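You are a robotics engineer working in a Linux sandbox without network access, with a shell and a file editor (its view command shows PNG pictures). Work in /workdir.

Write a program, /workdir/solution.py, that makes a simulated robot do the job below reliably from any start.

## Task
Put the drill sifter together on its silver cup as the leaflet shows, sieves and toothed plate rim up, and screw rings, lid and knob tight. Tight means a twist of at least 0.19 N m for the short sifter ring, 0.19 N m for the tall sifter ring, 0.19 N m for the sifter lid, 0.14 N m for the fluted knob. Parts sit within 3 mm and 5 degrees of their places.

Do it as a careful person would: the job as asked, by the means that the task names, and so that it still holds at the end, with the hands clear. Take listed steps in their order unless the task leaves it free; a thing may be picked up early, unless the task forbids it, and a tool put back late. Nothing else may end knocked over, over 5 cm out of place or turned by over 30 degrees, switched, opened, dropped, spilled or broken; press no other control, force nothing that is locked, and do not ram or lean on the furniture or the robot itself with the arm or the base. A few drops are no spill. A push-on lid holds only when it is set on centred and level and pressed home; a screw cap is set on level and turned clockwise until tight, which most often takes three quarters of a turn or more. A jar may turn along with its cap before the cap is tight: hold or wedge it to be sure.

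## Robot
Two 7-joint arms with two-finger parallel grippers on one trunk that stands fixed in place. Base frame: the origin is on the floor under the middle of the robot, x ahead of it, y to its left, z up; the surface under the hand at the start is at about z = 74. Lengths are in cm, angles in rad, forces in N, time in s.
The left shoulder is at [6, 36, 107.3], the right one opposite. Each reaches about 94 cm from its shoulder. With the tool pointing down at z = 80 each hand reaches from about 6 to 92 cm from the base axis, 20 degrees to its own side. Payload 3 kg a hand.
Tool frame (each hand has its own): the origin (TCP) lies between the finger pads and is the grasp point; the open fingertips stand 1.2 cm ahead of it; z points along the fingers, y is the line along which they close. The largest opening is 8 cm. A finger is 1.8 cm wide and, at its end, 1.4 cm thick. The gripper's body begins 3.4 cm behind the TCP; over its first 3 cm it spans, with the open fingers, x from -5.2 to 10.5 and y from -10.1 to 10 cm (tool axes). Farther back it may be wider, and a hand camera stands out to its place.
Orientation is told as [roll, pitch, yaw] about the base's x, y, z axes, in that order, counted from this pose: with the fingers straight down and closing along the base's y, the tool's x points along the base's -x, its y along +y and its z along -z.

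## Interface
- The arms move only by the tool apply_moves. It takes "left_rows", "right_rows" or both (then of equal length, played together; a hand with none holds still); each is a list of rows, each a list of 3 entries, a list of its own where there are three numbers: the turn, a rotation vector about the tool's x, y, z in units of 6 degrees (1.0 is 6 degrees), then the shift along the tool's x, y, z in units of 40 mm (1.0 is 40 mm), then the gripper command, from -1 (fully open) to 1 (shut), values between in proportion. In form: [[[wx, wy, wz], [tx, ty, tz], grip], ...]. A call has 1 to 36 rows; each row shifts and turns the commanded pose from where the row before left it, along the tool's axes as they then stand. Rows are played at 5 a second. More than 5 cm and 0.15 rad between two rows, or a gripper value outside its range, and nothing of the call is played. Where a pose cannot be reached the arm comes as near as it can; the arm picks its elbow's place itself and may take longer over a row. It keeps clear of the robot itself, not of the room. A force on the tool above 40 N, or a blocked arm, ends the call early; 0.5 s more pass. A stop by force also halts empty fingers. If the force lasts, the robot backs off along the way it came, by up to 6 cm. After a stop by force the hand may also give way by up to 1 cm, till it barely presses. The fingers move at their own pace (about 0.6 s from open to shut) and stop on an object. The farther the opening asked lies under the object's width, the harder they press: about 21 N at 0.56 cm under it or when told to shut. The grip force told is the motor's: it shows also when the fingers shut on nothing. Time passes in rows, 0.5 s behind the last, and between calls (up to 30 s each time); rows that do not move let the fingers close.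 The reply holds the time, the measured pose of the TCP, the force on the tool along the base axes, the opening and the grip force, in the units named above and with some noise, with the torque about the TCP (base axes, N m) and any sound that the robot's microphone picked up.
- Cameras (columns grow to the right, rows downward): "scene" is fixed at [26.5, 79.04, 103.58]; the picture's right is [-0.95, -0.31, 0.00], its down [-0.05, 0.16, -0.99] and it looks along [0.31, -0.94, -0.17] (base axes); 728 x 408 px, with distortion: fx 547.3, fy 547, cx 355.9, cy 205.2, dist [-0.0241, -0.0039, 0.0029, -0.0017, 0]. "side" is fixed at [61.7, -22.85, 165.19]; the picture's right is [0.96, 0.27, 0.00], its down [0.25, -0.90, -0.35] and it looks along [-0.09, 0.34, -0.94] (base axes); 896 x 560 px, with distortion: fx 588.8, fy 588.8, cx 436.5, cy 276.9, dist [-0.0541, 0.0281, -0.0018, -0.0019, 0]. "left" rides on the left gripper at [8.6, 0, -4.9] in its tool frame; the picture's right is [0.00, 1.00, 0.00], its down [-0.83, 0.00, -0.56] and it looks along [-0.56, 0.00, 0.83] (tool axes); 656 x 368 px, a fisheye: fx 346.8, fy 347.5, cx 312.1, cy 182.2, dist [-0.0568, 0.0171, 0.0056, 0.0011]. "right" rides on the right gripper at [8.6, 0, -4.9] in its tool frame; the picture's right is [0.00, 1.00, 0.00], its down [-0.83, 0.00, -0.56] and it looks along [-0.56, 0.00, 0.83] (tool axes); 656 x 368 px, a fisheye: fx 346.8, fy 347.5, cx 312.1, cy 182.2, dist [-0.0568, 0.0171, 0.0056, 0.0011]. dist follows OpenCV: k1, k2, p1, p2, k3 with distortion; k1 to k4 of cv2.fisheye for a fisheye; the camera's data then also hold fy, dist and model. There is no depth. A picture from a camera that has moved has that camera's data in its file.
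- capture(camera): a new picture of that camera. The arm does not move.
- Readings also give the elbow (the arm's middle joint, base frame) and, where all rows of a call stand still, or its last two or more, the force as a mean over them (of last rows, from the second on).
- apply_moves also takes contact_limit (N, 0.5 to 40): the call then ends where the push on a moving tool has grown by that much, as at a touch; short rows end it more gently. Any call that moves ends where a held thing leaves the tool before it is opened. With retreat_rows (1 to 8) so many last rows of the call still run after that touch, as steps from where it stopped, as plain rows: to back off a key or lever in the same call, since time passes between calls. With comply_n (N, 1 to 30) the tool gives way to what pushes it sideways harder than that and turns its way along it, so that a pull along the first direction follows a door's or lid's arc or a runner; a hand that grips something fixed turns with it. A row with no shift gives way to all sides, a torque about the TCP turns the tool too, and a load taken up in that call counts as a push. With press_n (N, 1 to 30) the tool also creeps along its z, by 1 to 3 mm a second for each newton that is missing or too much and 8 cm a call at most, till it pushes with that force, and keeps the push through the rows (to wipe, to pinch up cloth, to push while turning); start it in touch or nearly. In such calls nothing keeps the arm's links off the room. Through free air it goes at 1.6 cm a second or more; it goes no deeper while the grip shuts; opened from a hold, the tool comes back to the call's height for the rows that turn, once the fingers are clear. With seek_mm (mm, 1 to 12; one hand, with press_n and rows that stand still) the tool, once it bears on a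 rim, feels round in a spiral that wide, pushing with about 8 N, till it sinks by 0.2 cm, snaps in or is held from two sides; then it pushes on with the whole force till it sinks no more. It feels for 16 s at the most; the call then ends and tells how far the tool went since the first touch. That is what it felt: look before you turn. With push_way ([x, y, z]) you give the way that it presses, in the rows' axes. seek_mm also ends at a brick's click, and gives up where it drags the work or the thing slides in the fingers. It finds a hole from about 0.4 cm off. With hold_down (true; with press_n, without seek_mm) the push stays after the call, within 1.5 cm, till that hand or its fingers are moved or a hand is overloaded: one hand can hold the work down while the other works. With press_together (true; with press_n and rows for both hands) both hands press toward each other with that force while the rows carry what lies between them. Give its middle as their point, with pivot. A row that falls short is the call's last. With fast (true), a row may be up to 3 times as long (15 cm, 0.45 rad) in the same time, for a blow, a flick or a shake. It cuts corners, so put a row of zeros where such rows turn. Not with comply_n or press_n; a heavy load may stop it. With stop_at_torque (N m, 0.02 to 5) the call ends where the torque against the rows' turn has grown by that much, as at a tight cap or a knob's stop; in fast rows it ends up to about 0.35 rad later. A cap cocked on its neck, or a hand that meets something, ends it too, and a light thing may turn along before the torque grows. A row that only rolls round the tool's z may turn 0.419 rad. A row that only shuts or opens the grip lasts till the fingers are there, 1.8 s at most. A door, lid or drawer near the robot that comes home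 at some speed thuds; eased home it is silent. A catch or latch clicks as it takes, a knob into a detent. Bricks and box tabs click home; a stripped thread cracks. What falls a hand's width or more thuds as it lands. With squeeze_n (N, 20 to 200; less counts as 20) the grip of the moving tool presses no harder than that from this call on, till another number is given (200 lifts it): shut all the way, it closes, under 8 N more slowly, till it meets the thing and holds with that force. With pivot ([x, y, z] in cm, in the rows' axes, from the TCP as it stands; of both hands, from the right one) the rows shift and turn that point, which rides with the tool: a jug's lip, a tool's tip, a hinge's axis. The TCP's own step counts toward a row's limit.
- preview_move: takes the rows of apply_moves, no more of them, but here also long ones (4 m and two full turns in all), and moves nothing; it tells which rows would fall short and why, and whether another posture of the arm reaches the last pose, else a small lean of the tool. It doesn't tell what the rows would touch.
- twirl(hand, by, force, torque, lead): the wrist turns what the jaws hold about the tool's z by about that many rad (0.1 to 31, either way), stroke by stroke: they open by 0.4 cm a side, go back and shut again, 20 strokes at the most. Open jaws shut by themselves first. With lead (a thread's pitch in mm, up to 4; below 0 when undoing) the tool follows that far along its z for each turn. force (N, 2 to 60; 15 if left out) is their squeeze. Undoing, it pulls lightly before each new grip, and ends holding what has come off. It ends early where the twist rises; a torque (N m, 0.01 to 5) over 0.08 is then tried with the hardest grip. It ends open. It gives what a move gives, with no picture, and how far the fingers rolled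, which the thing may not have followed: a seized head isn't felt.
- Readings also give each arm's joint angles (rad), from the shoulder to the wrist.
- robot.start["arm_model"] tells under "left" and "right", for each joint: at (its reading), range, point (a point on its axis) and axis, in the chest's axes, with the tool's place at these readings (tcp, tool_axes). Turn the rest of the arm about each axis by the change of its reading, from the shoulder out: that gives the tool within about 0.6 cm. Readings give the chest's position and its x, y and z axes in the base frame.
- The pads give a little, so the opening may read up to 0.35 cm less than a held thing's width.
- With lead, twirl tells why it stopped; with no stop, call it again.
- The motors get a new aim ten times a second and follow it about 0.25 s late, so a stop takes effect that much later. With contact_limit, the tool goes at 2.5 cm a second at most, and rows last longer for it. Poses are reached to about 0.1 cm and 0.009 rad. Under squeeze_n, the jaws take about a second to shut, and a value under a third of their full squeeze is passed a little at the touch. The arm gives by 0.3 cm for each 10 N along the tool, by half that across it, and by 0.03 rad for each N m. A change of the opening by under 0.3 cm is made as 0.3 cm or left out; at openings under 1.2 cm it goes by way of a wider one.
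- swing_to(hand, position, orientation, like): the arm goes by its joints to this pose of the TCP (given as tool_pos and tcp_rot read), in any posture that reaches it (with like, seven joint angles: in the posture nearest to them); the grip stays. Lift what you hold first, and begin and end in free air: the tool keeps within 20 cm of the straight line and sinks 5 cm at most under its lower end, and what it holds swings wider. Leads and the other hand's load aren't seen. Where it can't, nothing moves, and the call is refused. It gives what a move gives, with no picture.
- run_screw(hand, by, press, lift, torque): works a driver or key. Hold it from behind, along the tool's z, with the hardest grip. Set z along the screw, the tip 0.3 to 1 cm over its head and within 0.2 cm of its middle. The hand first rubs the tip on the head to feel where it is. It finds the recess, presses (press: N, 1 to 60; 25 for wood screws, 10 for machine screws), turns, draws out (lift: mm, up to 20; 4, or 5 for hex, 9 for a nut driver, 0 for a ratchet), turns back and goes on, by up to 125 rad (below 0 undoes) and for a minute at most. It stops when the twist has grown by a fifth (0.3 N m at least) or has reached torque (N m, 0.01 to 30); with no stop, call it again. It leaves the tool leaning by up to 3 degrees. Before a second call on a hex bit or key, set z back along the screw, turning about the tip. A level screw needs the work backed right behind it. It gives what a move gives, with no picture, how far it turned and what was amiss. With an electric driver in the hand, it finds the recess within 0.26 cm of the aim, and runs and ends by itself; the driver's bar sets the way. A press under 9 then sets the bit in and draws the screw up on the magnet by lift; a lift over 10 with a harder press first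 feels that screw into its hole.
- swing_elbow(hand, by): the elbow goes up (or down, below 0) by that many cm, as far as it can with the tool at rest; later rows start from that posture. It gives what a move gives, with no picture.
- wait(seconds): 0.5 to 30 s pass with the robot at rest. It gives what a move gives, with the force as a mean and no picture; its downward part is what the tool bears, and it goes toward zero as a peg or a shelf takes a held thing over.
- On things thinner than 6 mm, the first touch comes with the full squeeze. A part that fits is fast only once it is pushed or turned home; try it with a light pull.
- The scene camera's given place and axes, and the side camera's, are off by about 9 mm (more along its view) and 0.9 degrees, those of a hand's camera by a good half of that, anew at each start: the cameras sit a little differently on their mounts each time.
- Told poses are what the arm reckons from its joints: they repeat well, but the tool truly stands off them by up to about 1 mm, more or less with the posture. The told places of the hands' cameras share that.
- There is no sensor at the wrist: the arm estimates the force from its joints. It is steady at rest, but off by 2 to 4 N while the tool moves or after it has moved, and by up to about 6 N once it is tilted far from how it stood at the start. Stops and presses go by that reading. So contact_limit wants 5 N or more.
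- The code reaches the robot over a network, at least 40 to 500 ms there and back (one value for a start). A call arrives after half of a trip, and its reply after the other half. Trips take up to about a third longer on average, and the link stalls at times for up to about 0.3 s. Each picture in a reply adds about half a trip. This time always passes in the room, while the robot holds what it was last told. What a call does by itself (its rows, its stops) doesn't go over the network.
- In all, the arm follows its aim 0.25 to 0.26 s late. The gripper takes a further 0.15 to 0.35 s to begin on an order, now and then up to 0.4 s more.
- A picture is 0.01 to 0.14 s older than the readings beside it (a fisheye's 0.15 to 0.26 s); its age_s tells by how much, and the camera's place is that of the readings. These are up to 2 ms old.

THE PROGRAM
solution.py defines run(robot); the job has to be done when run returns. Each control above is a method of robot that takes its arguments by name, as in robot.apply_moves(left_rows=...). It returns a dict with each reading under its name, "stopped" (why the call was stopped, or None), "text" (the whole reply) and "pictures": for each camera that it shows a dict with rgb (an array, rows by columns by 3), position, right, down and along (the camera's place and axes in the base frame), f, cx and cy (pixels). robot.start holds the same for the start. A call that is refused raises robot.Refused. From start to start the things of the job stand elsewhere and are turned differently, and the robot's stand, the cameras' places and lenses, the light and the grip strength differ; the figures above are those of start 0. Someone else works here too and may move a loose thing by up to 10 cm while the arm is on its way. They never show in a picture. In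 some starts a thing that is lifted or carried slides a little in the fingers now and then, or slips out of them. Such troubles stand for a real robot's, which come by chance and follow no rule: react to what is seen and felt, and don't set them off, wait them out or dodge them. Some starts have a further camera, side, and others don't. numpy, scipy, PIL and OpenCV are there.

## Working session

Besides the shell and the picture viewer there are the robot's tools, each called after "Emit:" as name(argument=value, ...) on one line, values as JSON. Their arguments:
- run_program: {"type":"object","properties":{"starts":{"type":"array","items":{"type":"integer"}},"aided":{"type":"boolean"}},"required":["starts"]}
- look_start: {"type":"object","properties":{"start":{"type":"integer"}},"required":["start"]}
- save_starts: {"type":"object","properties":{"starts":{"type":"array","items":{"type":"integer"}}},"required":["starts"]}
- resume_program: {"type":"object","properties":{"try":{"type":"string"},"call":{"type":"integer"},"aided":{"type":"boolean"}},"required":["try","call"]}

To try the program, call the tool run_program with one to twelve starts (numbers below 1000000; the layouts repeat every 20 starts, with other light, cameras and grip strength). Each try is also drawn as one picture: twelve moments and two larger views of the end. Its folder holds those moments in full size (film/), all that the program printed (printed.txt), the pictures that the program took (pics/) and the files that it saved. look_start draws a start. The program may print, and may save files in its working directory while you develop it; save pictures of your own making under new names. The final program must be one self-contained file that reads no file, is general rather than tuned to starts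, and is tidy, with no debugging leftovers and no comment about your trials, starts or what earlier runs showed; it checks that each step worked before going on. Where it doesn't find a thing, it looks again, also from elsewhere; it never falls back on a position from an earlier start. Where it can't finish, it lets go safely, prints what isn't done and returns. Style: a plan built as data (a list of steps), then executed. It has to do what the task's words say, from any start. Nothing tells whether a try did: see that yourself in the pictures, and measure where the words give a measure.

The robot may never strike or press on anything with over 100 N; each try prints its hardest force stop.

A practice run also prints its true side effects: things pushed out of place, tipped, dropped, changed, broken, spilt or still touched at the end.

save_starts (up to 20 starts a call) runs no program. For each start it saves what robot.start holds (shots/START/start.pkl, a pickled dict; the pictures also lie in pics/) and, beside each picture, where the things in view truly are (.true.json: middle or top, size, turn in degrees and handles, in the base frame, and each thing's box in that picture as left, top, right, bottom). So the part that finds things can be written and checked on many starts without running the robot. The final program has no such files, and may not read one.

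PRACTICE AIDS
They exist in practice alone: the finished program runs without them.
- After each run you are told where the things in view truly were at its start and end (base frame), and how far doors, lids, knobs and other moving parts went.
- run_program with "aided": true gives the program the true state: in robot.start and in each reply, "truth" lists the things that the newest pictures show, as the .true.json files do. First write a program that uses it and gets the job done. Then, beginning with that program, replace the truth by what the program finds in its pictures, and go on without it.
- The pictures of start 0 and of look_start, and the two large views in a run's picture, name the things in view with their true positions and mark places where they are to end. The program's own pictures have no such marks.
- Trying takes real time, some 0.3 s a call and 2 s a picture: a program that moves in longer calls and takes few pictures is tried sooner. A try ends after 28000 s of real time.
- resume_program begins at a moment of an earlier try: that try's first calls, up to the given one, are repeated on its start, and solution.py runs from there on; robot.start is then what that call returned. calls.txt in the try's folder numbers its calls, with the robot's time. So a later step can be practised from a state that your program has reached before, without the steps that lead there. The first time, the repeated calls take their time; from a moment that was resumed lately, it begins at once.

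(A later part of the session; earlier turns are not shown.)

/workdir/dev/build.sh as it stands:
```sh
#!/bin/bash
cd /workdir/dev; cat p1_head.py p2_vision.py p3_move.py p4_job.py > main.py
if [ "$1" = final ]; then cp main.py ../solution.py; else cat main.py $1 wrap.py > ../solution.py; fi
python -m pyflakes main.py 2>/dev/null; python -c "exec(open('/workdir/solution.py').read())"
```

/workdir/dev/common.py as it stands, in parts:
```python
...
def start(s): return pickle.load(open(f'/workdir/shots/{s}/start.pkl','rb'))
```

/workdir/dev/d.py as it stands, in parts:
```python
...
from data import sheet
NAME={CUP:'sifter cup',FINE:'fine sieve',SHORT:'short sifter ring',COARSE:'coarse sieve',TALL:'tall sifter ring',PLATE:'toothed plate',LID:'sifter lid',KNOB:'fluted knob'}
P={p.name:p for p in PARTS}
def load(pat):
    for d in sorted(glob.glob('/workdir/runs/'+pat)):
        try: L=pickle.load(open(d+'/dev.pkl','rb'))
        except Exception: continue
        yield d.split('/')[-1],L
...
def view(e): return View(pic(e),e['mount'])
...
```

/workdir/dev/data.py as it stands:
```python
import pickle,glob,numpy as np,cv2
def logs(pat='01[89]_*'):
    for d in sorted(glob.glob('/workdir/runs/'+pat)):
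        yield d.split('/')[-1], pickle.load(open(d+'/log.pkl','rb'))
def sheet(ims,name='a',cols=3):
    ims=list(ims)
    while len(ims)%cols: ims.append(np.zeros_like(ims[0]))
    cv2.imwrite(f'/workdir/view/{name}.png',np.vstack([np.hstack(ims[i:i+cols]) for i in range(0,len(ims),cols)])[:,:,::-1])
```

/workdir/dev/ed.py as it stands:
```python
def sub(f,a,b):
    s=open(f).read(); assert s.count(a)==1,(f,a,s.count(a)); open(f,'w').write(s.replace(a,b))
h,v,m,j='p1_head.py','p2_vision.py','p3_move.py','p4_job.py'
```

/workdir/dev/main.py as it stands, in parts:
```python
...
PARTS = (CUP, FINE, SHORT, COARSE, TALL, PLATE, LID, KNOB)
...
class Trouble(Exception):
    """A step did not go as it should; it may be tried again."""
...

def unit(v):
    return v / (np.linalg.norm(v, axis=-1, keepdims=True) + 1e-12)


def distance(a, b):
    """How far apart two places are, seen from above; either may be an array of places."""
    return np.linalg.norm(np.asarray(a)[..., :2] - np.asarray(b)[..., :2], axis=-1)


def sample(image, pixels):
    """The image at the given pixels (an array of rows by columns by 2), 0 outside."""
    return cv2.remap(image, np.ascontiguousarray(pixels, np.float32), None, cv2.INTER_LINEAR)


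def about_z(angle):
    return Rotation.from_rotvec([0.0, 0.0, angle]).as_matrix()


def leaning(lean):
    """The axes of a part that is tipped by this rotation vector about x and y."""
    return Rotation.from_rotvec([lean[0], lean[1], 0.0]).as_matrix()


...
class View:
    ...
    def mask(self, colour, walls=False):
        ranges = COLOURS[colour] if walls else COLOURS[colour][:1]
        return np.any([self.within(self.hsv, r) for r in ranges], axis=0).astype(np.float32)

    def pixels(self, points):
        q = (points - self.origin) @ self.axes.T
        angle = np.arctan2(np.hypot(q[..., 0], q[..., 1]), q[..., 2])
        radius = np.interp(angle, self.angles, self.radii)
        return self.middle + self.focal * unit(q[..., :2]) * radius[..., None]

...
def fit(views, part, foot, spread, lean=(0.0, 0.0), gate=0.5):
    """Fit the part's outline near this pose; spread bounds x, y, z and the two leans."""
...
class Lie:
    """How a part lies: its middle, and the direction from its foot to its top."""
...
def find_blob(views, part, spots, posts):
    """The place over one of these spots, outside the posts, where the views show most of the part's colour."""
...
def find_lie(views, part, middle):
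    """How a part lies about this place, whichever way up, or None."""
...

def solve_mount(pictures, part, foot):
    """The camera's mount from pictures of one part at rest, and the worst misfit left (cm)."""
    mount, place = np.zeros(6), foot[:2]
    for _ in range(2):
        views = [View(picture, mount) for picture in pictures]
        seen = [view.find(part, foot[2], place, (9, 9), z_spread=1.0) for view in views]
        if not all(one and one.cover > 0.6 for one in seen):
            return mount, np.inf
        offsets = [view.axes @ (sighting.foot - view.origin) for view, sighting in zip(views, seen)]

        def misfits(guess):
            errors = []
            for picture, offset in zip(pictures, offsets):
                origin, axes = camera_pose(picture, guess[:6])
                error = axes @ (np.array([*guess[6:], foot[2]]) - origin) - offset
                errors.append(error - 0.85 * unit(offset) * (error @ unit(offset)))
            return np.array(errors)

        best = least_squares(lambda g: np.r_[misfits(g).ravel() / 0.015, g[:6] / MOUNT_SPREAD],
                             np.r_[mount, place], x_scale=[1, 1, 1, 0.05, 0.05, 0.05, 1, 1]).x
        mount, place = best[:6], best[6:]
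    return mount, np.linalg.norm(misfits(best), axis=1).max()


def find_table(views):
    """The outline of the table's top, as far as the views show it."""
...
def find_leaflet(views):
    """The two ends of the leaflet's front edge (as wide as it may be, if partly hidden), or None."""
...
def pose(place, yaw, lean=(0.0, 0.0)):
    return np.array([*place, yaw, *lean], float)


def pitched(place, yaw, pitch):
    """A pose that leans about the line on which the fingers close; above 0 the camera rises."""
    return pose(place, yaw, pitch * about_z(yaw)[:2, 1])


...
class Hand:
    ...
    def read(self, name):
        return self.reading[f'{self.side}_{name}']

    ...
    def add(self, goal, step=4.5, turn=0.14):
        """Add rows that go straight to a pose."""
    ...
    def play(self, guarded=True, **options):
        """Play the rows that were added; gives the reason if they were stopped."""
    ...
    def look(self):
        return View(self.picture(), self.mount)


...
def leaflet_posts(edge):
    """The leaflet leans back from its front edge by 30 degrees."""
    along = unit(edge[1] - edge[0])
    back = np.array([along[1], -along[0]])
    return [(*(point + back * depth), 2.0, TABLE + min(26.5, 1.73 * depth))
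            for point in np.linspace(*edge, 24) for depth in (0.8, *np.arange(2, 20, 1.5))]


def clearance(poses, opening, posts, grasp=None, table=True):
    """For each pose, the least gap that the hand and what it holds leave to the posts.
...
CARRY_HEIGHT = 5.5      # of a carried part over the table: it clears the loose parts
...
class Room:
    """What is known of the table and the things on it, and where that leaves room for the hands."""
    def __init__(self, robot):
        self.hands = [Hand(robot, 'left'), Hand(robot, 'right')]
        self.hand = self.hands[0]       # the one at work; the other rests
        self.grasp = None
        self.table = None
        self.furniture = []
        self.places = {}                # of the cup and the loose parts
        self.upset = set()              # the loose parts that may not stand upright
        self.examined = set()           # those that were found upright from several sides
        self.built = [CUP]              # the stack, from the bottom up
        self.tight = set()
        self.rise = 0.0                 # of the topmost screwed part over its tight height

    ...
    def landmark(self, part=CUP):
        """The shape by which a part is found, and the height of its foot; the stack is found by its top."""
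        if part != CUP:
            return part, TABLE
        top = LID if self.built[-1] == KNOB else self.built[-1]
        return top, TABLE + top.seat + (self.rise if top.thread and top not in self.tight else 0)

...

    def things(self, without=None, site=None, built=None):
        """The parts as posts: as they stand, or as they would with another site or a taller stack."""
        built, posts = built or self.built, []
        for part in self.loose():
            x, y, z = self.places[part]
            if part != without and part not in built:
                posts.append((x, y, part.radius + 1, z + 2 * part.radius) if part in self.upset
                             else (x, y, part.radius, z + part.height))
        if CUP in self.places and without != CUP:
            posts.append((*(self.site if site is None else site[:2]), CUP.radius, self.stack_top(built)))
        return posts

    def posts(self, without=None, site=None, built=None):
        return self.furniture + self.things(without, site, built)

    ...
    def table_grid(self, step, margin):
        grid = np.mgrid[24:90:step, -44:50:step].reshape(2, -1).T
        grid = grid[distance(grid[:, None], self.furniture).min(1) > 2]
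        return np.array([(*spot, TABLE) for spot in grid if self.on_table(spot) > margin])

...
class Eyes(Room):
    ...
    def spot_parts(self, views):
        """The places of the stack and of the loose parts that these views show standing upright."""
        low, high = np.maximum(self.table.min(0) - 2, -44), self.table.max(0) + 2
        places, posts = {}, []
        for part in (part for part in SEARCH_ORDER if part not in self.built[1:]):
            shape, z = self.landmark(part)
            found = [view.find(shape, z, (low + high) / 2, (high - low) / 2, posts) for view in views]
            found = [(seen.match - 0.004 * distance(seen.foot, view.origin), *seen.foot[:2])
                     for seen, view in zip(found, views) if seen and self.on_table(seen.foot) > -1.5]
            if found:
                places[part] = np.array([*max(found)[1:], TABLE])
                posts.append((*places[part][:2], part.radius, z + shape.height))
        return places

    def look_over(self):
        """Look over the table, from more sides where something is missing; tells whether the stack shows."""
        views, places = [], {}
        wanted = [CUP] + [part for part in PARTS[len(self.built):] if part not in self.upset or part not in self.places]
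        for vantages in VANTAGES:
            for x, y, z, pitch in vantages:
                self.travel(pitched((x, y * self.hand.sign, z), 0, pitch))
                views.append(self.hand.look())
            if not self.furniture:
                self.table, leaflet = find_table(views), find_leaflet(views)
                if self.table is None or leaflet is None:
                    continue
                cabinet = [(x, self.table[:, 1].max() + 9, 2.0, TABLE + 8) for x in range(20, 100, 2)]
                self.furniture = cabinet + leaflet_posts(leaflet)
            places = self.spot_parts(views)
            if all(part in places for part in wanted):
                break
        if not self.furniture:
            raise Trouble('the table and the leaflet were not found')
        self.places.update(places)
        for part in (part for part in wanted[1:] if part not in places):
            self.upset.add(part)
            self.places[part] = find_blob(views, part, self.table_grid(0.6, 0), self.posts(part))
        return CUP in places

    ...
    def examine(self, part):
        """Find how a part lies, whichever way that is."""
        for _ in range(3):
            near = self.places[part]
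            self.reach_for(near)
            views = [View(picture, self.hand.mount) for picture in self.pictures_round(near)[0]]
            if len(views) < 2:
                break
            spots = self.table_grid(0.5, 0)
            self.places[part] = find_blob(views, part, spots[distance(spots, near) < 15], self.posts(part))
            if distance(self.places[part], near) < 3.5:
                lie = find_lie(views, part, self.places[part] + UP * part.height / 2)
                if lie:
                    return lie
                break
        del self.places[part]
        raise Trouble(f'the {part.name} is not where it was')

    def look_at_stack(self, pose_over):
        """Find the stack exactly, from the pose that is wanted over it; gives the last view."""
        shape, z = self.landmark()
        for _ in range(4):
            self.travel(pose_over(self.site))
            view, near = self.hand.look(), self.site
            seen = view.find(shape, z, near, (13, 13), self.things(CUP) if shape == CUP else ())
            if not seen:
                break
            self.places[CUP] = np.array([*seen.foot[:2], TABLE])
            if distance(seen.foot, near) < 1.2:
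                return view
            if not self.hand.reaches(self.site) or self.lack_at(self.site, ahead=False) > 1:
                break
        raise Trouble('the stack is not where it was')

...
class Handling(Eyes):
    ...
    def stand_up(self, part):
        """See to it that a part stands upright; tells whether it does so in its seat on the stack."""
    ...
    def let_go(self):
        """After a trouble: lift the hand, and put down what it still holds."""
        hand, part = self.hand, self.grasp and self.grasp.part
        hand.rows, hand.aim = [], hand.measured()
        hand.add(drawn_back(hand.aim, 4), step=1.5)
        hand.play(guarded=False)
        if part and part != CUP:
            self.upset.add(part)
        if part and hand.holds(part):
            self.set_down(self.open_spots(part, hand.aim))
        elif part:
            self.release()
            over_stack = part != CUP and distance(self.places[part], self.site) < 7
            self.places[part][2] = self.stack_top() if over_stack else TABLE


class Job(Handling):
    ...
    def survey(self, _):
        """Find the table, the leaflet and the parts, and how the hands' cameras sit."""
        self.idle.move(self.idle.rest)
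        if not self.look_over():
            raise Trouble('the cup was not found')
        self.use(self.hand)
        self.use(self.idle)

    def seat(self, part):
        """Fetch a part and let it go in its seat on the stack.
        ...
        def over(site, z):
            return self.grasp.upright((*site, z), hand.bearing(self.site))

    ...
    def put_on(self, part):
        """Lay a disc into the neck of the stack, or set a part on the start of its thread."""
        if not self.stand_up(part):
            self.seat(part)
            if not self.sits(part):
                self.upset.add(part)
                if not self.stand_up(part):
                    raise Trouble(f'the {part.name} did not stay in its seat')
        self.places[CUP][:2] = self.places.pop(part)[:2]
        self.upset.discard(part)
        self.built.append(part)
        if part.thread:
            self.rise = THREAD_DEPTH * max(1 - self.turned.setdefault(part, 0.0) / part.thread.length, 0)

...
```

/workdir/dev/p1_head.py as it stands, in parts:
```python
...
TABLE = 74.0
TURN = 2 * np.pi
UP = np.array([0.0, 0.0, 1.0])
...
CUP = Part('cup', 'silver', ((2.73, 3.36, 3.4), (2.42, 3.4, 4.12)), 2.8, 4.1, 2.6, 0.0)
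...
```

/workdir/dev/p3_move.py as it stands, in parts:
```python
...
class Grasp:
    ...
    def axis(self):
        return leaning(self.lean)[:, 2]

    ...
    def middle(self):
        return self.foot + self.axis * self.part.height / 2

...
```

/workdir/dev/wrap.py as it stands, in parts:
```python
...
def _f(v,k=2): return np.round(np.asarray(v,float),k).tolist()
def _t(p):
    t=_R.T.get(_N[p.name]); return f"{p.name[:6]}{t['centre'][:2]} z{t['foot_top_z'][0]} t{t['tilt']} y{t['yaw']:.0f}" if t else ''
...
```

View /workdir/view/a.png

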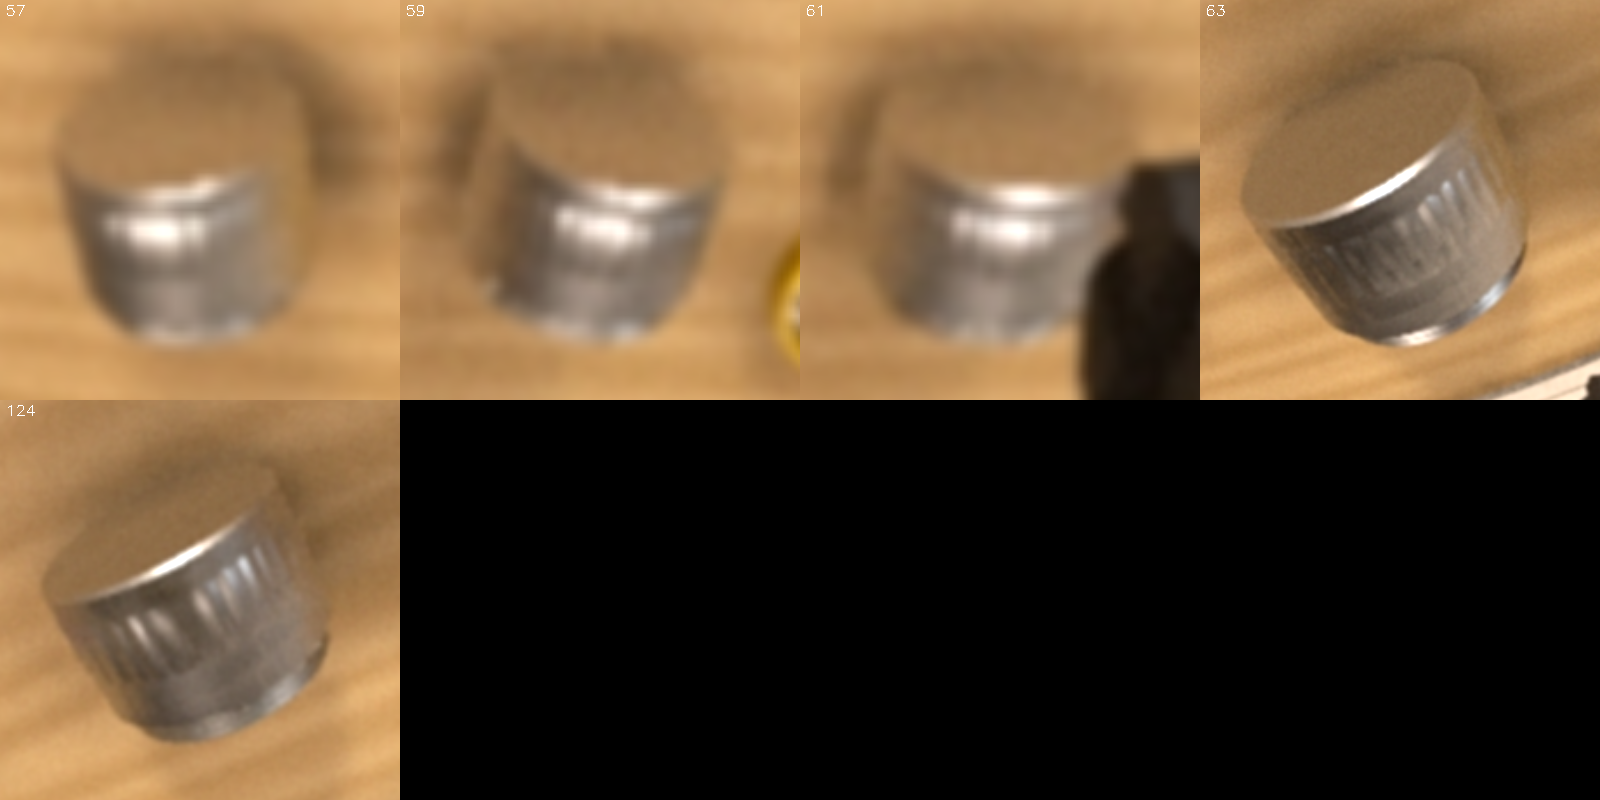

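```bash
cd /workdir/dev; for s in 53 54 47 4 14 16 21 27 31 35 37; do echo -n "$s: "; grep " s2[29] .*knob" ../runs/032_start$s/dev.txt | tail -5 | awk '{printf "%s %s %s cy%s %s | ", $3,$5,$8,$13,$NF}'; echo; done; python - <<'E'
import sys; sys.path.insert(0,'/workdir/dev')
from d import *
import collections
for name,L in list(load('02*'))+list(load('03*')):
    c=collections.Counter()
    for e in L:
        if e['kind']=='pic' and not e.get('grasp'):
            for n,t in e['T'].items():
                if n in NAME.values() and t['tilt']>30: c[n[:8],round(t['tilt']/10)*10,e['at'][-1]]+=1
    if c: print(name,dict(c))
E
cat x4.py
```

```text
53: s22 r2.17 knob+11 cy-27.0 0.25 | s29 r1.00 knob+1 cy-30.0 0.21 | s29 r0.14 knob+1 cy-31.0 T | s29 r1.00 knob+1 cy-44.0 -44.0 | s29 r0.14 knob+0 cy-44.0 T | 
54: s22 r5.20 knob+81 cy149.0 0.25 | s22 r1.30 knob+8 cy148.0 0.25 | s29 r0.11 knob+0 cy148.0 T | s29 r1.00 knob-12 cy137.0 137.0 | s29 r0.03 knob-12 cy136.0 T | 
47: s22 r5.20 knob+77 cy-130.0 0.25 | s22 r1.30 knob+22 cy-130.0 0.25 | s29 r0.23 knob+18 cy-130.0 T | s29 r1.00 knob+14 cy-131.0 -131.0 | s29 r0.03 knob+13 cy-131.0 T | 
4: s29 r1.00 knob+3 cy-60.0 -60.0 | s29 r1.00 knob+1 cy-73.0 0.21 | s29 r0.19 knob+0 cy-74.0 T | s29 r1.00 knob+0 cy-89.0 -89.0 | s29 r0.31 knob+0 cy-92.0 T | 
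14: s22 r5.20 knob+79 cy121.0 0.25 | s22 r1.30 knob+11 cy121.0 0.25 | s29 r0.07 knob+8 cy120.0 T | s29 r1.00 knob+4 cy119.0 119.0 | s29 r0.21 knob+4 cy119.0 T | 
16: s29 r0.90 knob+0 cy101.0 T | s29 r1.00 knob+0 cy90.0 0.21 | s29 r0.11 knob+0 cy89.0 T | s29 r1.00 knob+1 cy73.0 73.0 | s29 r0.02 knob+0 cy72.0 T | 
21: s22 r5.20 knob+79 cy35.0 0.25 | s22 r1.30 knob+12 cy35.0 0.25 | s29 r0.05 knob+8 cy35.0 T | s29 r1.00 knob-1 cy30.0 30.0 | s29 r0.27 knob+0 cy29.0 T | 
27: s22 r5.20 knob+78 cy-120.0 0.25 | s22 r1.26 knob+11 cy-121.0 T | s29 r0.09 knob+7 cy-121.0 T | s29 r1.00 knob+0 cy-123.0 -123.0 | s29 r0.24 knob-1 cy-123.0 T | 
31: s22 r4.81 knob+130 cy-130.0 T | s22 r1.69 knob+33 cy-130.0 0.25 | s29 r0.43 knob+6 cy-130.0 T | s29 r1.00 knob+0 cy-136.0 -136.0 | s29 r0.08 knob+0 cy-136.0 T | 
35: s22 r5.20 knob+78 cy-33.0 0.25 | s22 r1.30 knob+17 cy-33.0 0.25 | s29 r0.10 knob+10 cy-33.0 T | s29 r1.00 knob+4 cy-38.0 -38.0 | s29 r0.20 knob+4 cy-38.0 T | 
37: s22 r1.30 knob+14 cy-109.0 0.25 | s29 r1.00 knob+2 cy-120.0 0.21 | s29 r0.17 knob+3 cy-121.0 T | s29 r1.00 knob+1 cy-134.0 -134.0 | s29 r0.22 knob+1 cy-136.0 T | 
023_start24 {('fine sie', 80, 'look_at_stack'): 6, ('fine sie', 80, 'close_look'): 2}
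025_start18 {('tall sif', 90, 'overviews'): 44, ('tall sif', 90, 'close_look'): 10}
025_start8 {('tall sif', 90, 'overviews'): 4, ('tall sif', 90, 'close_look'): 5}
028_start11 {('sifter c', 180, 'pictures_round'): 5, ('sifter c', 90, 'pictures_round'): 4}
028_start2 {('sifter c', 180, 'pictures_round'): 5, ('sifter c', 90, 'pictures_round'): 5}
029_start0 {('sifter l', 180, 'pictures_round'): 30, ('sifter l', 180, 'close_look'): 3, ('coarse s', 180, 'pictures_round'): 25, ('coarse s', 180, 'close_look'): 2, ('fluted k', 180, 'pictures_round'): 5, ('fluted k', 90, 'pictures_round'): 15, ('fluted k', 90, 'close_look'): 1, ('tall sif', 180, 'pictures_round'): 5, ('tall sif', 90, 'pictures_round'): 5}
029_start11 {('fluted k', 180, 'pictures_round'): 5, ('fluted k', 90, 'pictures_round'): 25, ('fluted k', 90, 'close_look'): 3, ('toothed ', 180, 'pictures_round'): 20, ('toothed ', 180, 'close_look'): 2, ('sifter l', 180, 'pictures_round'): 15, ('sifter l', 180, 'close_look'): 1, ('short si', 180, 'pictures_round'): 10}
029_start12 {('sifter l', 180, 'pictures_round'): 30, ('sifter l', 180, 'close_look'): 3, ('coarse s', 180, 'pictures_round'): 25, ('coarse s', 180, 'close_look'): 2, ('fluted k', 180, 'pictures_round'): 5, ('fluted k', 90, 'pictures_round'): 15, ('fluted k', 90, 'close_look'): 1, ('tall sif', 180, 'pictures_round'): 5, ('tall sif', 90, 'pictures_round'): 5}
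029_start13 {('sifter l', 180, 'pictures_round'): 25, ('sifter l', 180, 'close_look'): 3, ('coarse s', 180, 'pictures_round'): 25, ('coarse s', 180, 'close_look'): 2, ('fluted k', 180, 'pictures_round'): 5, ('fluted k', 90, 'pictures_round'): 15, ('fluted k', 90, 'close_look'): 1, ('tall sif', 180, 'pictures_round'): 5, ('tall sif', 90, 'pictures_round'): 5, ('sifter l', 160, 'pictures_round'): 5}
029_start9 {('sifter l', 180, 'pictures_round'): 30, ('sifter l', 180, 'close_look'): 3, ('coarse s', 180, 'pictures_round'): 25, ('coarse s', 180, 'close_look'): 2, ('fluted k', 180, 'pictures_round'): 5, ('fluted k', 90, 'pictures_round'): 15, ('fluted k', 90, 'close_look'): 1, ('tall sif', 180, 'pictures_round'): 5, ('tall sif', 90, 'pictures_round'): 5}
031_start54 {('fine sie', 40, 'look_at_stack'): 25, ('fine sie', 40, 'take'): 5, ('fine sie', 40, 'look_over'): 4, ('fine sie', 30, 'look_at_stack'): 1, ('fine sie', 40, 'sits'): 3}
032_start23 {('sifter c', 90, 'look_over'): 24, ('sifter c', 90, 'look_at_stack'): 6, ('sifter c', 90, 'take'): 1}
def hand_over(job):
    giver, part = job.hand, job.grasp.part
    taker = job.hands[giver is job.hands[0]]
    def facing(hand):
        return drawn_back(pose((48, 0, 102), -np.pi / 4, (-hand.sign * np.pi / 2, 0)), part.hold - part.height / 2)
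    job.travel(pose((48, 10 * giver.sign, 102), giver.bearing((48, 0)) - 0.78 * giver.sign))
    giver.move(facing(giver))
    taker.opening = 8.0
    taker.move(drawn_back(facing(taker), 8))
    print('joints', giver.read('joint angles'), taker.read('joint angles'), taker.read('elbow'))
    taker.add(facing(taker), step=0.5)
    print('approach', taker.play(contact_limit=8), _f(taker.aim - facing(taker)))
    taker.grip(0)
    print('took', taker.read('width'), taker.read('wrist_force'), taker.reading['stopped'])
    giver.grip(8.0)
    giver.move(drawn_back(giver.aim, 8), giver.rest)
    job.hand = taker
    job.grasp = Grasp(part, -UP * part.hold, np.zeros(2), np.zeros(5))
    taker.move(pose((48, 10 * taker.sign, 102), taker.bearing((48, 0)) - 0.78 * taker.sign))
    print('after', taker.read('width'), _t(part))

def free(job, part):
    sites = [np.array([x, y, TABLE], float) for x in range(40, 64, 2) for y in range(-16, 17, 2)]
    return max((s for s in sites if job.on_table(s) > 8), key=lambda s: min([distance(s, p) for p in job.posts(part)] + [12]) - 0.05 * abs(s[1]))

def shoot(job, part):
    c = _R.T[_N[part.name]]['centre']; job.places[part] = np.array([*c[:2], TABLE])
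    job.shots = job.pictures_round(job.places[part]); print('shot', len(job.shots), _R.T[_N[part.name]])

def run(robot):
    job = Job(robot); job.survey()
    job.use(job.hands[0]); job.use(job.hands[1])
    k = int(sum(robot.start['left_tool_pos']) * 100) % 4
    for part in [(TALL, FINE, KNOB, LID), (KNOB, PLATE, LID, SHORT), (SHORT, KNOB, PLATE, FINE), (LID, COARSE, KNOB, TALL)][k]:
        try:
            spot = free(job, part)
            job.take(part, spot[:2] if part == CUP else job.site)
            hand_over(job)
            job.set_down(spot, job.hand.bearing(spot))
            shoot(job, part)
            if part in (TALL, SHORT, CUP, KNOB):
                hand = job.hand; spot = job.places[part]; yaw = hand.bearing(spot) - hand.sign * np.pi / 2
                hand.opening = 8.0
                middle = spot + UP * part.height / 2
                grip = drawn_back(pitched(middle, yaw, -0.3), part.hold - part.height / 2)
                job.travel(drawn_back(grip, 6)); print('down', hand.lower(grip)); hand.grip(0)
                job.grasp = Grasp(part, -UP * part.hold, np.zeros(2), np.zeros(5))
                hand.move(raised(hand.aim, 6))
                goal = pitched(spot + UP * 9, yaw, 0.95 if part != KNOB else 0.8)
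                hand.move(goal); print('joints', hand.read('joint angles'), hand.read('elbow'))
                print('touch', hand.lower(raised(goal, -4.5), feel=3), _f(hand.aim), _t(part))
                job.grasp = None; hand.grip(8.0); hand.move(drawn_back(hand.aim, 6))
                hand.move(pose(spot + UP * 14, yaw))
                shoot(job, part)
        except Trouble as t:
            print('TROUBLE', t)
            if 'no room' not in str(t): return
```

```bash
cd /workdir/dev; cat > u36.py <<'E'
from d import *
ims=[]
for name,L in load('028_*'):
    for e in L:
        if e['kind']=='pic' and e['at'][-1]=='pictures_round' and e['T']['sifter cup']['tilt']>30:
            v=view(e); t=e['T']['sifter cup']; c=v.pixels(np.array(t['centre'],float)); print(name,e['n'],t['centre'],t['tilt'],t['yaw'],c.round())
            half=int(4.5*347/np.linalg.norm(t['centre']-v.origin)); 
            gx,gy=np.meshgrid(np.linspace(-half,half,300)+c[0],np.linspace(-half,half,300)+c[1]); px=np.dstack([gx,gy])
            im=np.clip(sample(v.rgb,px)*300,0,255).astype(np.uint8); m=(sample(v.mask('silver'),px)>.5).astype(np.uint8); im[m>cv2.erode(m,None)]=(0,255,255)
            cv2.putText(im,str(e['n']),(5,15),0,.5,(255,255,255)); ims.append(im)
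sheet(ims,'a',5)
E
python u36.py
```

```text
028_start11 50 [62.1, -12.2, 76.1] 179 110.0 [315. 124.]
028_start11 52 [62.1, -12.2, 76.1] 179 110.0 [312. 206.]
028_start11 54 [62.1, -12.2, 76.1] 179 110.0 [437. 206.]
028_start11 56 [62.1, -12.2, 76.1] 179 110.0 [193. 203.]
028_start11 58 [62.1, -12.2, 76.1] 179 110.0 [314. 208.]
028_start11 69 [62.4, -12.9, 76.8] 90 140.0 [313. 129.]
028_start11 71 [62.4, -12.9, 76.8] 90 140.0 [313. 214.]
028_start11 73 [62.4, -12.9, 76.8] 90 140.0 [189. 216.]
028_start11 75 [62.4, -12.9, 76.8] 90 140.0 [314. 218.]
028_start2 52 [50.0, -0.1, 76.1] 180 163.0 [323. 129.]
028_start2 54 [50.0, -0.1, 76.1] 180 163.0 [326. 224.]
028_start2 56 [50.0, -0.1, 76.1] 180 163.0 [454. 221.]
028_start2 58 [50.0, -0.1, 76.1] 180 163.0 [198. 224.]
028_start2 60 [50.0, -0.1, 76.1] 180 163.0 [328. 226.]
028_start2 71 [49.9, -0.7, 76.8] 90 140.0 [324. 134.]
028_start2 73 [49.9, -0.7, 76.8] 90 140.0 [327. 239.]
028_start2 75 [49.9, -0.7, 76.8] 90 140.0 [461. 235.]
028_start2 77 [49.9, -0.7, 76.8] 90 140.0 [193. 235.]
028_start2 79 [49.9, -0.7, 76.8] 90 140.0 [328. 240.]
```

View /workdir/view/a.png

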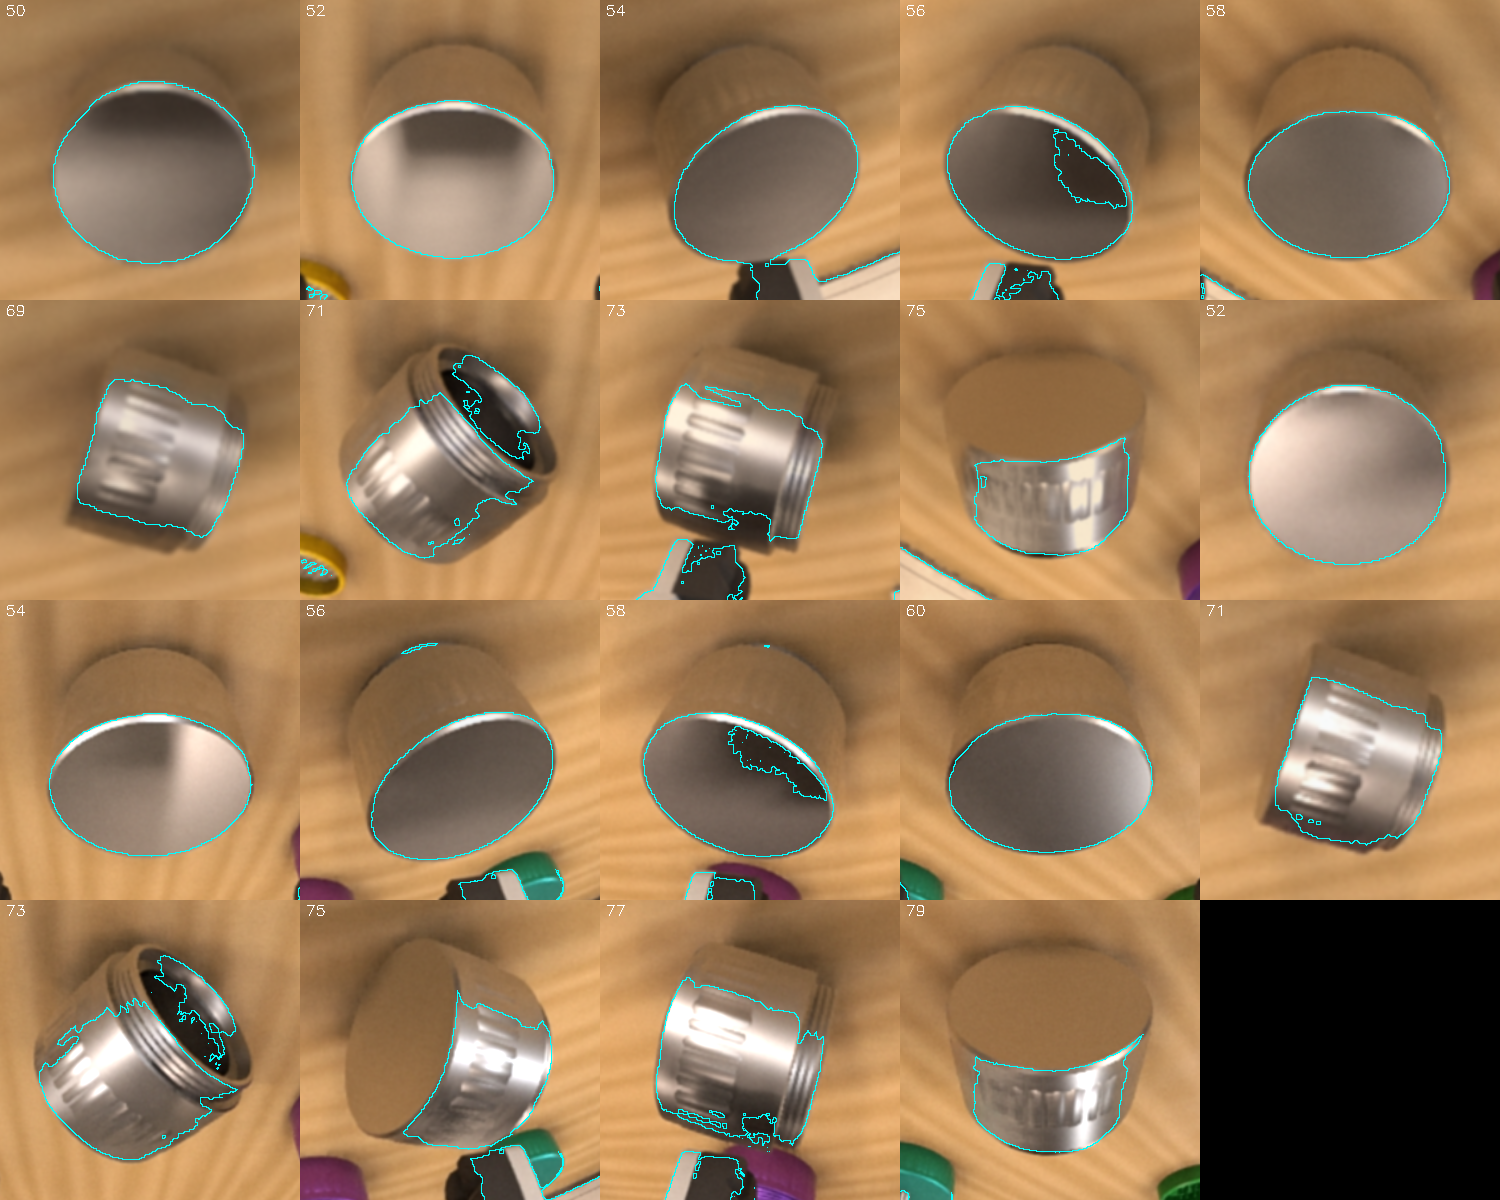

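```bash
cd /workdir/dev; python - <<'E'
from ed import *
sub(v,'''def solve_mount(pictures, part, foot):''','''def find_cup_lie(views, middle):
    """How the bare cup lies about this place, or None.

    It shows grey in its mouth, and wherever it does not mirror the table.
    """
    bands = [(2.78, z, 0.42, 1, 0) for z in np.linspace(0.2, 3.2, 8)] + [(2.42, 3.75, 0.7, 1, 0), (2.6, 3.4, 0.36, 0, 1)]
    bands += [(r, 0, 0.4, 0, -1) for r in np.linspace(0.2, 2.6, 7)] + [(r, 4.1, 0.4, 0, 1) for r in np.linspace(0.2, 2.2, 6)]
    radius, height, width, outward, upward = np.repeat(bands, 48, axis=0).T[..., None]
    spokes = np.tile([about_z(angle)[:, 0] for angle in np.arange(48) * TURN / 48], (len(bands), 1))
    points, normals = radius * spokes + (height - CUP.height / 2) * UP, outward * spokes + upward * UP
    greys = [np.maximum(view.mask('silver'), view.mask('black')) - 0.5 for view in views]
    steps, lies = np.mgrid[-2:3, -2:3, 0:1].reshape(3, -1).T, []
    for lean in (np.zeros(2), np.array([3.14, 0]), *np.pi / 2 * spokes[:48, :2]):
        axes = leaning(lean)
        centre = np.array([*middle[:2], TABLE + (CUP.height / 2 if abs(axes[2, 2]) > 0.5 else CUP.radius)])
        for step in (0.9, 0.3, 0.1):
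            score = area = 0
            for view, grey in zip(views, greys):
                way = unit(centre + points @ axes.T - view.origin)
                facing = -np.sum(way * (normals @ axes.T), axis=1)
                shows = (facing > 0) & ((way[:, 2] + 2 * facing * (normals @ axes[2]) > 0) | (height[:, 0] > 4))
                weights = (facing * (radius * width)[:, 0])[shows]
                score += sample(grey, view.pixels((centre + step * steps)[:, None] + points[shows] @ axes.T)) @ weights
                area += weights.sum()
            centre = centre + step * steps[score.argmax()]
        lies.append((score.max(), 0.5 + score.max() / area, Lie(centre, axes[:, 2])))
    return lies


def solve_mount(pictures, part, foot):''')
E
./build.sh; cat > u37.py <<'E'
from d import *
import itertools
np.set_printoptions(suppress=True,linewidth=200)
rng=np.random.default_rng(0)
def test(name,es):
    t=es[0]['T']['sifter cup']; t0=time.time()
    lies=find_cup_lie([view(e) for e in es],np.array(t['centre'])+rng.normal(0,.7,3))
    i=int(np.argmax([l[0] for l in lies])); s,c,l=lies[i]; opp=lies[1-i][0] if i<2 else lies[2+(i-2+24)%48][0]
    print(name,len(es),'true',t['tilt'],t['yaw'],'err',(l.middle-t['centre']).round(2),l.axis.round(2),round(np.degrees(np.arctan2(l.axis[1],l.axis[0]))),'fill %.2f'%c,'up/down/side/opp',np.round(np.array([lies[0][0],lies[1][0],max(x[0] for x in lies[2:]),opp])/s,2),'%.1fs'%(time.time()-t0))
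for name,L in load('028_*'):
    es=[e for e in L if e['kind']=='pic' and e['at'][-1]=='pictures_round' and e['T']['sifter cup']['tilt']>30]
    for k,g in itertools.groupby(es,lambda e:e['T']['sifter cup']['tilt']>120): test(name,list(g))
for name,L in load('032_start23'):
    test(name,[e for e in L if e['kind']=='pic' and e['n'] in(57,59,63,124)]); test(name,[e for e in L if e['kind']=='pic' and e['n'] in(63,)])
for name,L in load('032_*'):
    es=[e for e in L if e['kind']=='pic' and 'look_at_stack' in e['at'] and e['built']==['cup'] and e['T']['sifter cup']['tilt']<5 and not e['grasp']]
    if es: test(name,es[-1:])
E
python u37.py
```

```text
028_start11 5 true 179 110.0 err [-0.01  0.11 -0.05] [ 0. -0. -1.] -90 fill 0.97 up/down/side/opp [0.93 1.   0.59 0.93] 0.6s
028_start11 4 true 90 140.0 err [-0.13  0.23  0.  ] [ 0.71  0.71 -0.  ] 45 fill 0.89 up/down/side/opp [0.82 0.75 1.   0.63] 0.5s
028_start2 5 true 180 163.0 err [-0.09 -0.04 -0.05] [ 0. -0. -1.] -90 fill 0.97 up/down/side/opp [0.93 1.   0.55 0.93] 0.6s
028_start2 5 true 90 140.0 err [0.01 0.06 0.  ] [ 0.71  0.71 -0.  ] 45 fill 0.94 up/down/side/opp [0.79 0.78 1.   0.43] 0.6s
032_start23 4 true 90 -94.0 err [ 0.07 -0.05  0.  ] [ 1. -0.  0.] 0 fill 0.90 up/down/side/opp [0.65 0.48 1.   0.05] 0.4s
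032_start23 1 true 90 -94.0 err [-0.11  0.22  0.  ] [ 1. -0.  0.] 0 fill 0.91 up/down/side/opp [0.77 0.69 1.   0.25] 0.1s
032_start14 1 true 0 -92.0 err [-0.11  0.03  0.05] [0. 0. 1.] 0 fill 0.97 up/down/side/opp [1.   0.87 0.67 0.87] 0.1s
032_start16 1 true 0 -47.0 err [-0.24 -0.17  0.05] [0. 0. 1.] 0 fill 0.94 up/down/side/opp [1.   0.89 0.75 0.89] 0.1s
032_start21 1 true 0 -105.0 err [ 0.03 -0.13  0.05] [0. 0. 1.] 0 fill 0.96 up/down/side/opp [1.   0.84 0.67 0.84] 0.1s
032_start27 1 true 0 -27.0 err [-0.25  0.08  0.05] [0. 0. 1.] 0 fill 0.99 up/down/side/opp [1.   0.88 0.66 0.88] 0.1s
032_start31 1 true 0 87.0 err [-0.11  0.05  0.05] [0. 0. 1.] 0 fill 0.95 up/down/side/opp [1.   0.83 0.67 0.83] 0.1s
032_start35 1 true 0 66.0 err [-0.12  0.15  0.05] [0. 0. 1.] 0 fill 0.98 up/down/side/opp [1.   0.78 0.64 0.78] 0.1s
032_start37 1 true 0 101.0 err [-0.06 -0.19  0.05] [0. 0. 1.] 0 fill 0.98 up/down/side/opp [1.   0.86 0.66 0.86] 0.1s
032_start4 1 true 0 -111.0 err [ 0.05 -0.28  0.05] [0. 0. 1.] 0 fill 0.97 up/down/side/opp [1.   0.88 0.68 0.88] 0.1s
032_start47 1 true 0 -27.0 err [0.04 0.15 0.05] [0. 0. 1.] 0 fill 0.99 up/down/side/opp [1.   0.89 0.68 0.89] 0.1s
032_start53 1 true 0 -27.0 err [0.08 0.02 0.05] [0. 0. 1.] 0 fill 0.92 up/down/side/opp [1.   0.79 0.73 0.79] 0.1s
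032_start54 1 true 0 -91.0 err [-0.24 -0.08  0.05] [0. 0. 1.] 0 fill 0.96 up/down/side/opp [1.   0.88 0.66 0.88] 0.1s
```

```bash
cd /workdir/dev; python - <<'E'
from ed import *
s=open(v).read()
a=s.index("def find_cup_lie(views, middle):"); b=s.index("def solve_mount(")
s=s[:a]+'''def find_cup_lie(views, middle):
    """How the bare cup lies about this place, or None.

    It shows grey in its mouth, and wherever it does not mirror the table.
    """
    radius, height, width, outward, upward = np.repeat(CUP_BANDS, 48, axis=0).T
    spokes = np.tile([about_z(angle)[:, 0] for angle in np.arange(48) * TURN / 48], (len(CUP_BANDS), 1))
    points = spokes * radius[:, None] + np.outer(height - CUP.height / 2, UP)
    normals = spokes * outward[:, None] + np.outer(upward, UP)
    greys = [np.maximum(view.mask('silver'), view.mask('black')) - 0.5 for view in views]
    shifts, found = np.mgrid[-2:3, -2:3, 0:1].reshape(3, -1).T, []
    for axes in map(leaning, [(0, 0), (3.14, 0), *spokes[:48] * np.pi / 2]):
        centre = np.array([*middle[:2], TABLE + (CUP.height / 2 if abs(axes[2, 2]) > 0.5 else CUP.radius)])
        for step in (0.9, 0.3, 0.1):
            places, scores, area = centre + step * shifts, 0, 0
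            for view, grey in zip(views, greys):
                way = unit(centre + points @ axes.T - view.origin)
                facing = -np.sum(way * (normals @ axes.T), axis=1)
                shows = (facing > 0) & ((way[:, 2] + 2 * facing * (normals @ axes[2]) > 0) | (height == CUP.height))
                weights = (facing * radius * width)[shows]
                scores += sample(grey, view.pixels(places[:, None] + points[shows] @ axes.T)) @ weights
                area += weights.sum()
            centre = places[scores.argmax()]
        found.append((scores.max(), area, Lie(centre, axes[:, 2])))
    score, area, lie = max(found, key=lambda one: one[0])
    return lie if score > 0.25 * area else None


'''+s[b:]
open(v,'w').write(s)
sub(v,'''

def unit(v):''','''# The cup's surface as round bands: radius, height, width, and how far each faces outward and upward.
CUP_BANDS = [
    *((r, 0.0, 0.4, 0, -1) for r in np.linspace(0.2, 2.6, 7)),      # bottom
    *((2.78, z, 0.42, 1, 0) for z in np.linspace(0.2, 3.2, 8)),     # wall
    (2.6, 3.4, 0.36, 0, 1), (2.42, 3.75, 0.7, 1, 0),                # shoulder and neck
    *((r, 4.1, 0.4, 0, 1) for r in np.linspace(0.2, 2.2, 6)),       # mouth
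]


def unit(v):''')
sub(j,'''        self.examined = set()           # those that were found upright from several sides
''','''        self.examined = set()           # those that were found upright from several sides
        self.missed = set()             # those that a close look has failed to show
''')
sub(j,'''    def things(self, without=None''','''    def unstacked(self):
        """The parts that are still by themselves; the cup is one while it is bare."""
        return PARTS[len(self.built):] if len(self.built) > 1 else PARTS

    def things(self, without=None''')
sub(j,'''        wanted = [CUP] + [part for part in PARTS[len(self.built):] if part not in self.upset or part not in self.places]
''','''        wanted = [part for part in (CUP, *PARTS[len(self.built):]) if part not in self.upset or part not in self.places]
''')
sub(j,'''        for part in (part for part in wanted[1:] if part not in places):
''','''        for part in (part for part in wanted if part not in places and part in self.unstacked()):
''')
sub(j,'''                lie = find_lie(views, part, self.places[part] + UP * part.height / 2)
''','''                middle = self.places[part] + UP * part.height / 2
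                lie = find_cup_lie(views, middle) if part == CUP else find_lie(views, part, middle)
''')
sub(j,'''    def look_at_stack(self, pose_over):''','''    def miss(self, part):
        """The trouble of a close look that has not shown a part; the second time, it may have fallen over."""
        if part in self.missed and part in self.unstacked():
            self.upset.add(part)
        self.missed.add(part)
        return Trouble(f'the {part.name} is not where it was')

    def look_at_stack(self, pose_over):''')
sub(j,'''            if not seen:
                break
            self.places[CUP] =''','''            if not seen:
                raise self.miss(CUP)
            self.places[CUP] =''')
sub(j,"raise Trouble('the stack is not where it was')","raise Trouble('the stack has been moved')")
sub(j,'''            if not seen:
                raise Trouble(f'the {part.name} is not where it was')
            self.places[part] = foot''','''            if not seen:
                raise self.miss(part)
            self.places[part] = foot''')
sub(j,'''        shape, z = self.landmark(part)
        seen = fit([hand.look()], shape, foot + UP * (z - TABLE), (1, 1, 0.05, 0, 0), lean, gate=0.9)
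        if seen.cover < 0.4 or distance(seen.foot, foot) > 1.8:
            raise Trouble(f'the {part.name} is not where it was')
        offset = (seen.foot - foot) * (1, 1, 0)
''','''        offset = np.zeros(3)
        if part != CUP or lie.axis[2] > 0.9:        # a fallen cup shows no outline
            shape, z = self.landmark(part)
            seen = fit([hand.look()], shape, foot + UP * (z - TABLE), (1, 1, 0.05, 0, 0), lean, gate=0.9)
            if seen.cover < 0.4 or distance(seen.foot, foot) > 1.8:
                raise self.miss(part)
            offset = (seen.foot - foot) * (1, 1, 0)
''')
sub(j,'''        if part and part != CUP:
            self.upset.add(part)
''','''        if part in self.unstacked():
            self.upset.add(part)
''')
sub(j,'''        if not self.look_over():
            raise Trouble('the cup was not found')
''','''        self.look_over()
''')
sub(j,'''        if not self.stand_up(part):
            self.seat(part)
''','''        self.stand_up(CUP)
        if not self.stand_up(part):
            self.seat(part)
''')
E
cat > x5.py <<'E'


# experiment: the hand lets go of some parts in mid-carry, once each
_travel = Room.travel
_dropped = set()
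def _dropping(self, goal):
    import traceback
    hand, grasp = self.hand, self.grasp
    seed = int(abs(sum(hand.robot.start['left_tool_pos'])) * 100 + hand.robot.start['pictures']['left']['rgb'][::7, ::7].sum())
    chosen = [PARTS[i] for i in np.random.default_rng(seed).permutation(8)[:N_DROPS]]
    names = [f.name for f in traceback.extract_stack()]
    if grasp and grasp.part in chosen and grasp.part not in _dropped and 'shift' not in names and 'let_go' not in names:
        _dropped.add(grasp.part)
        rng = np.random.default_rng(seed + PARTS.index(grasp.part))
        share = rng.uniform(0.2, 0.6)
        there = hand.aim + (goal - hand.aim) * share
        there = pitched((*there[:2], TABLE + CARRY_HEIGHT + grasp.depth + rng.uniform(0, 2)), there[3], rng.choice([0, 0.3, 0.6]))
        if clearance(there, 8, self.posts(grasp.part), grasp)[0] < 1: there[2] += 5
        _travel(self, there)
        hand.opening = 8.0
        hand.add(there + pose(unit((goal - there)[:3] * (1, 1, 0)) * 6 + UP * 3, 0), step=2.2)
        hand.play(guarded=False)
        print('DROP', grasp.part.name, _f(there), _t(grasp.part))
        raise Trouble('dropped on purpose')
    _travel(self, goal)
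Room.travel = _dropping
N_DROPS = 3
E
./build.sh x5.py; awk 'length>120' main.py; cat > u38.py <<'E'
from d import *
import itertools
for name,L in list(load('032_*')):
    gs=[list(g) for k,g in itertools.groupby([e for e in L if e['kind']=='pic'],lambda e:e['at'][-1]=='look_over') if k]
    for es in gs[:3]:
        if len(es[0]['built'])>1: continue
        views=[view(e) for e in es[:4]]; room=Room.__new__(Room); room.table=find_table(views); room.furniture=leaflet_posts(find_leaflet(views))
        T=es[3]['T']; posts=room.furniture+[(*T[NAME[p]]['centre'][:2],p.radius,74+p.height) for p in PARTS[1:]]
        b=find_blob(views,CUP,room.table_grid(.6,0),posts); print(name,T['sifter cup']['tilt'],(b+UP*2.05-T['sifter cup']['centre']).round(1))
E
python u38.py
```

```text
032_start14 0 [0.4 0.7 0.5]
032_start16 0 [-0.4 -0.3  1.5]
032_start21 0 [ 0.9 -0.7  0.5]
032_start23 0 [8.9 7.5 3. ]
032_start23 0 [0.3 0.  0. ]
032_start23 90 [10.2 23.3  2.7]
032_start27 0 [ 0.  -0.2  0.5]
032_start31 0 [-0.7  0.   0. ]
032_start35 0 [ 1.6 -1.5 -1.5]
032_start37 0 [8.8 8.2 3.5]
032_start37 0 [8.3 7.5 3.5]
032_start4 0 [ 0.9 -1.  -1. ]
032_start47 0 [ 0.  -0.2  0. ]
032_start53 0 [ 0.4 -1.4 -0.5]
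032_start54 0 [ 0.4 -0.5  0.5]
```

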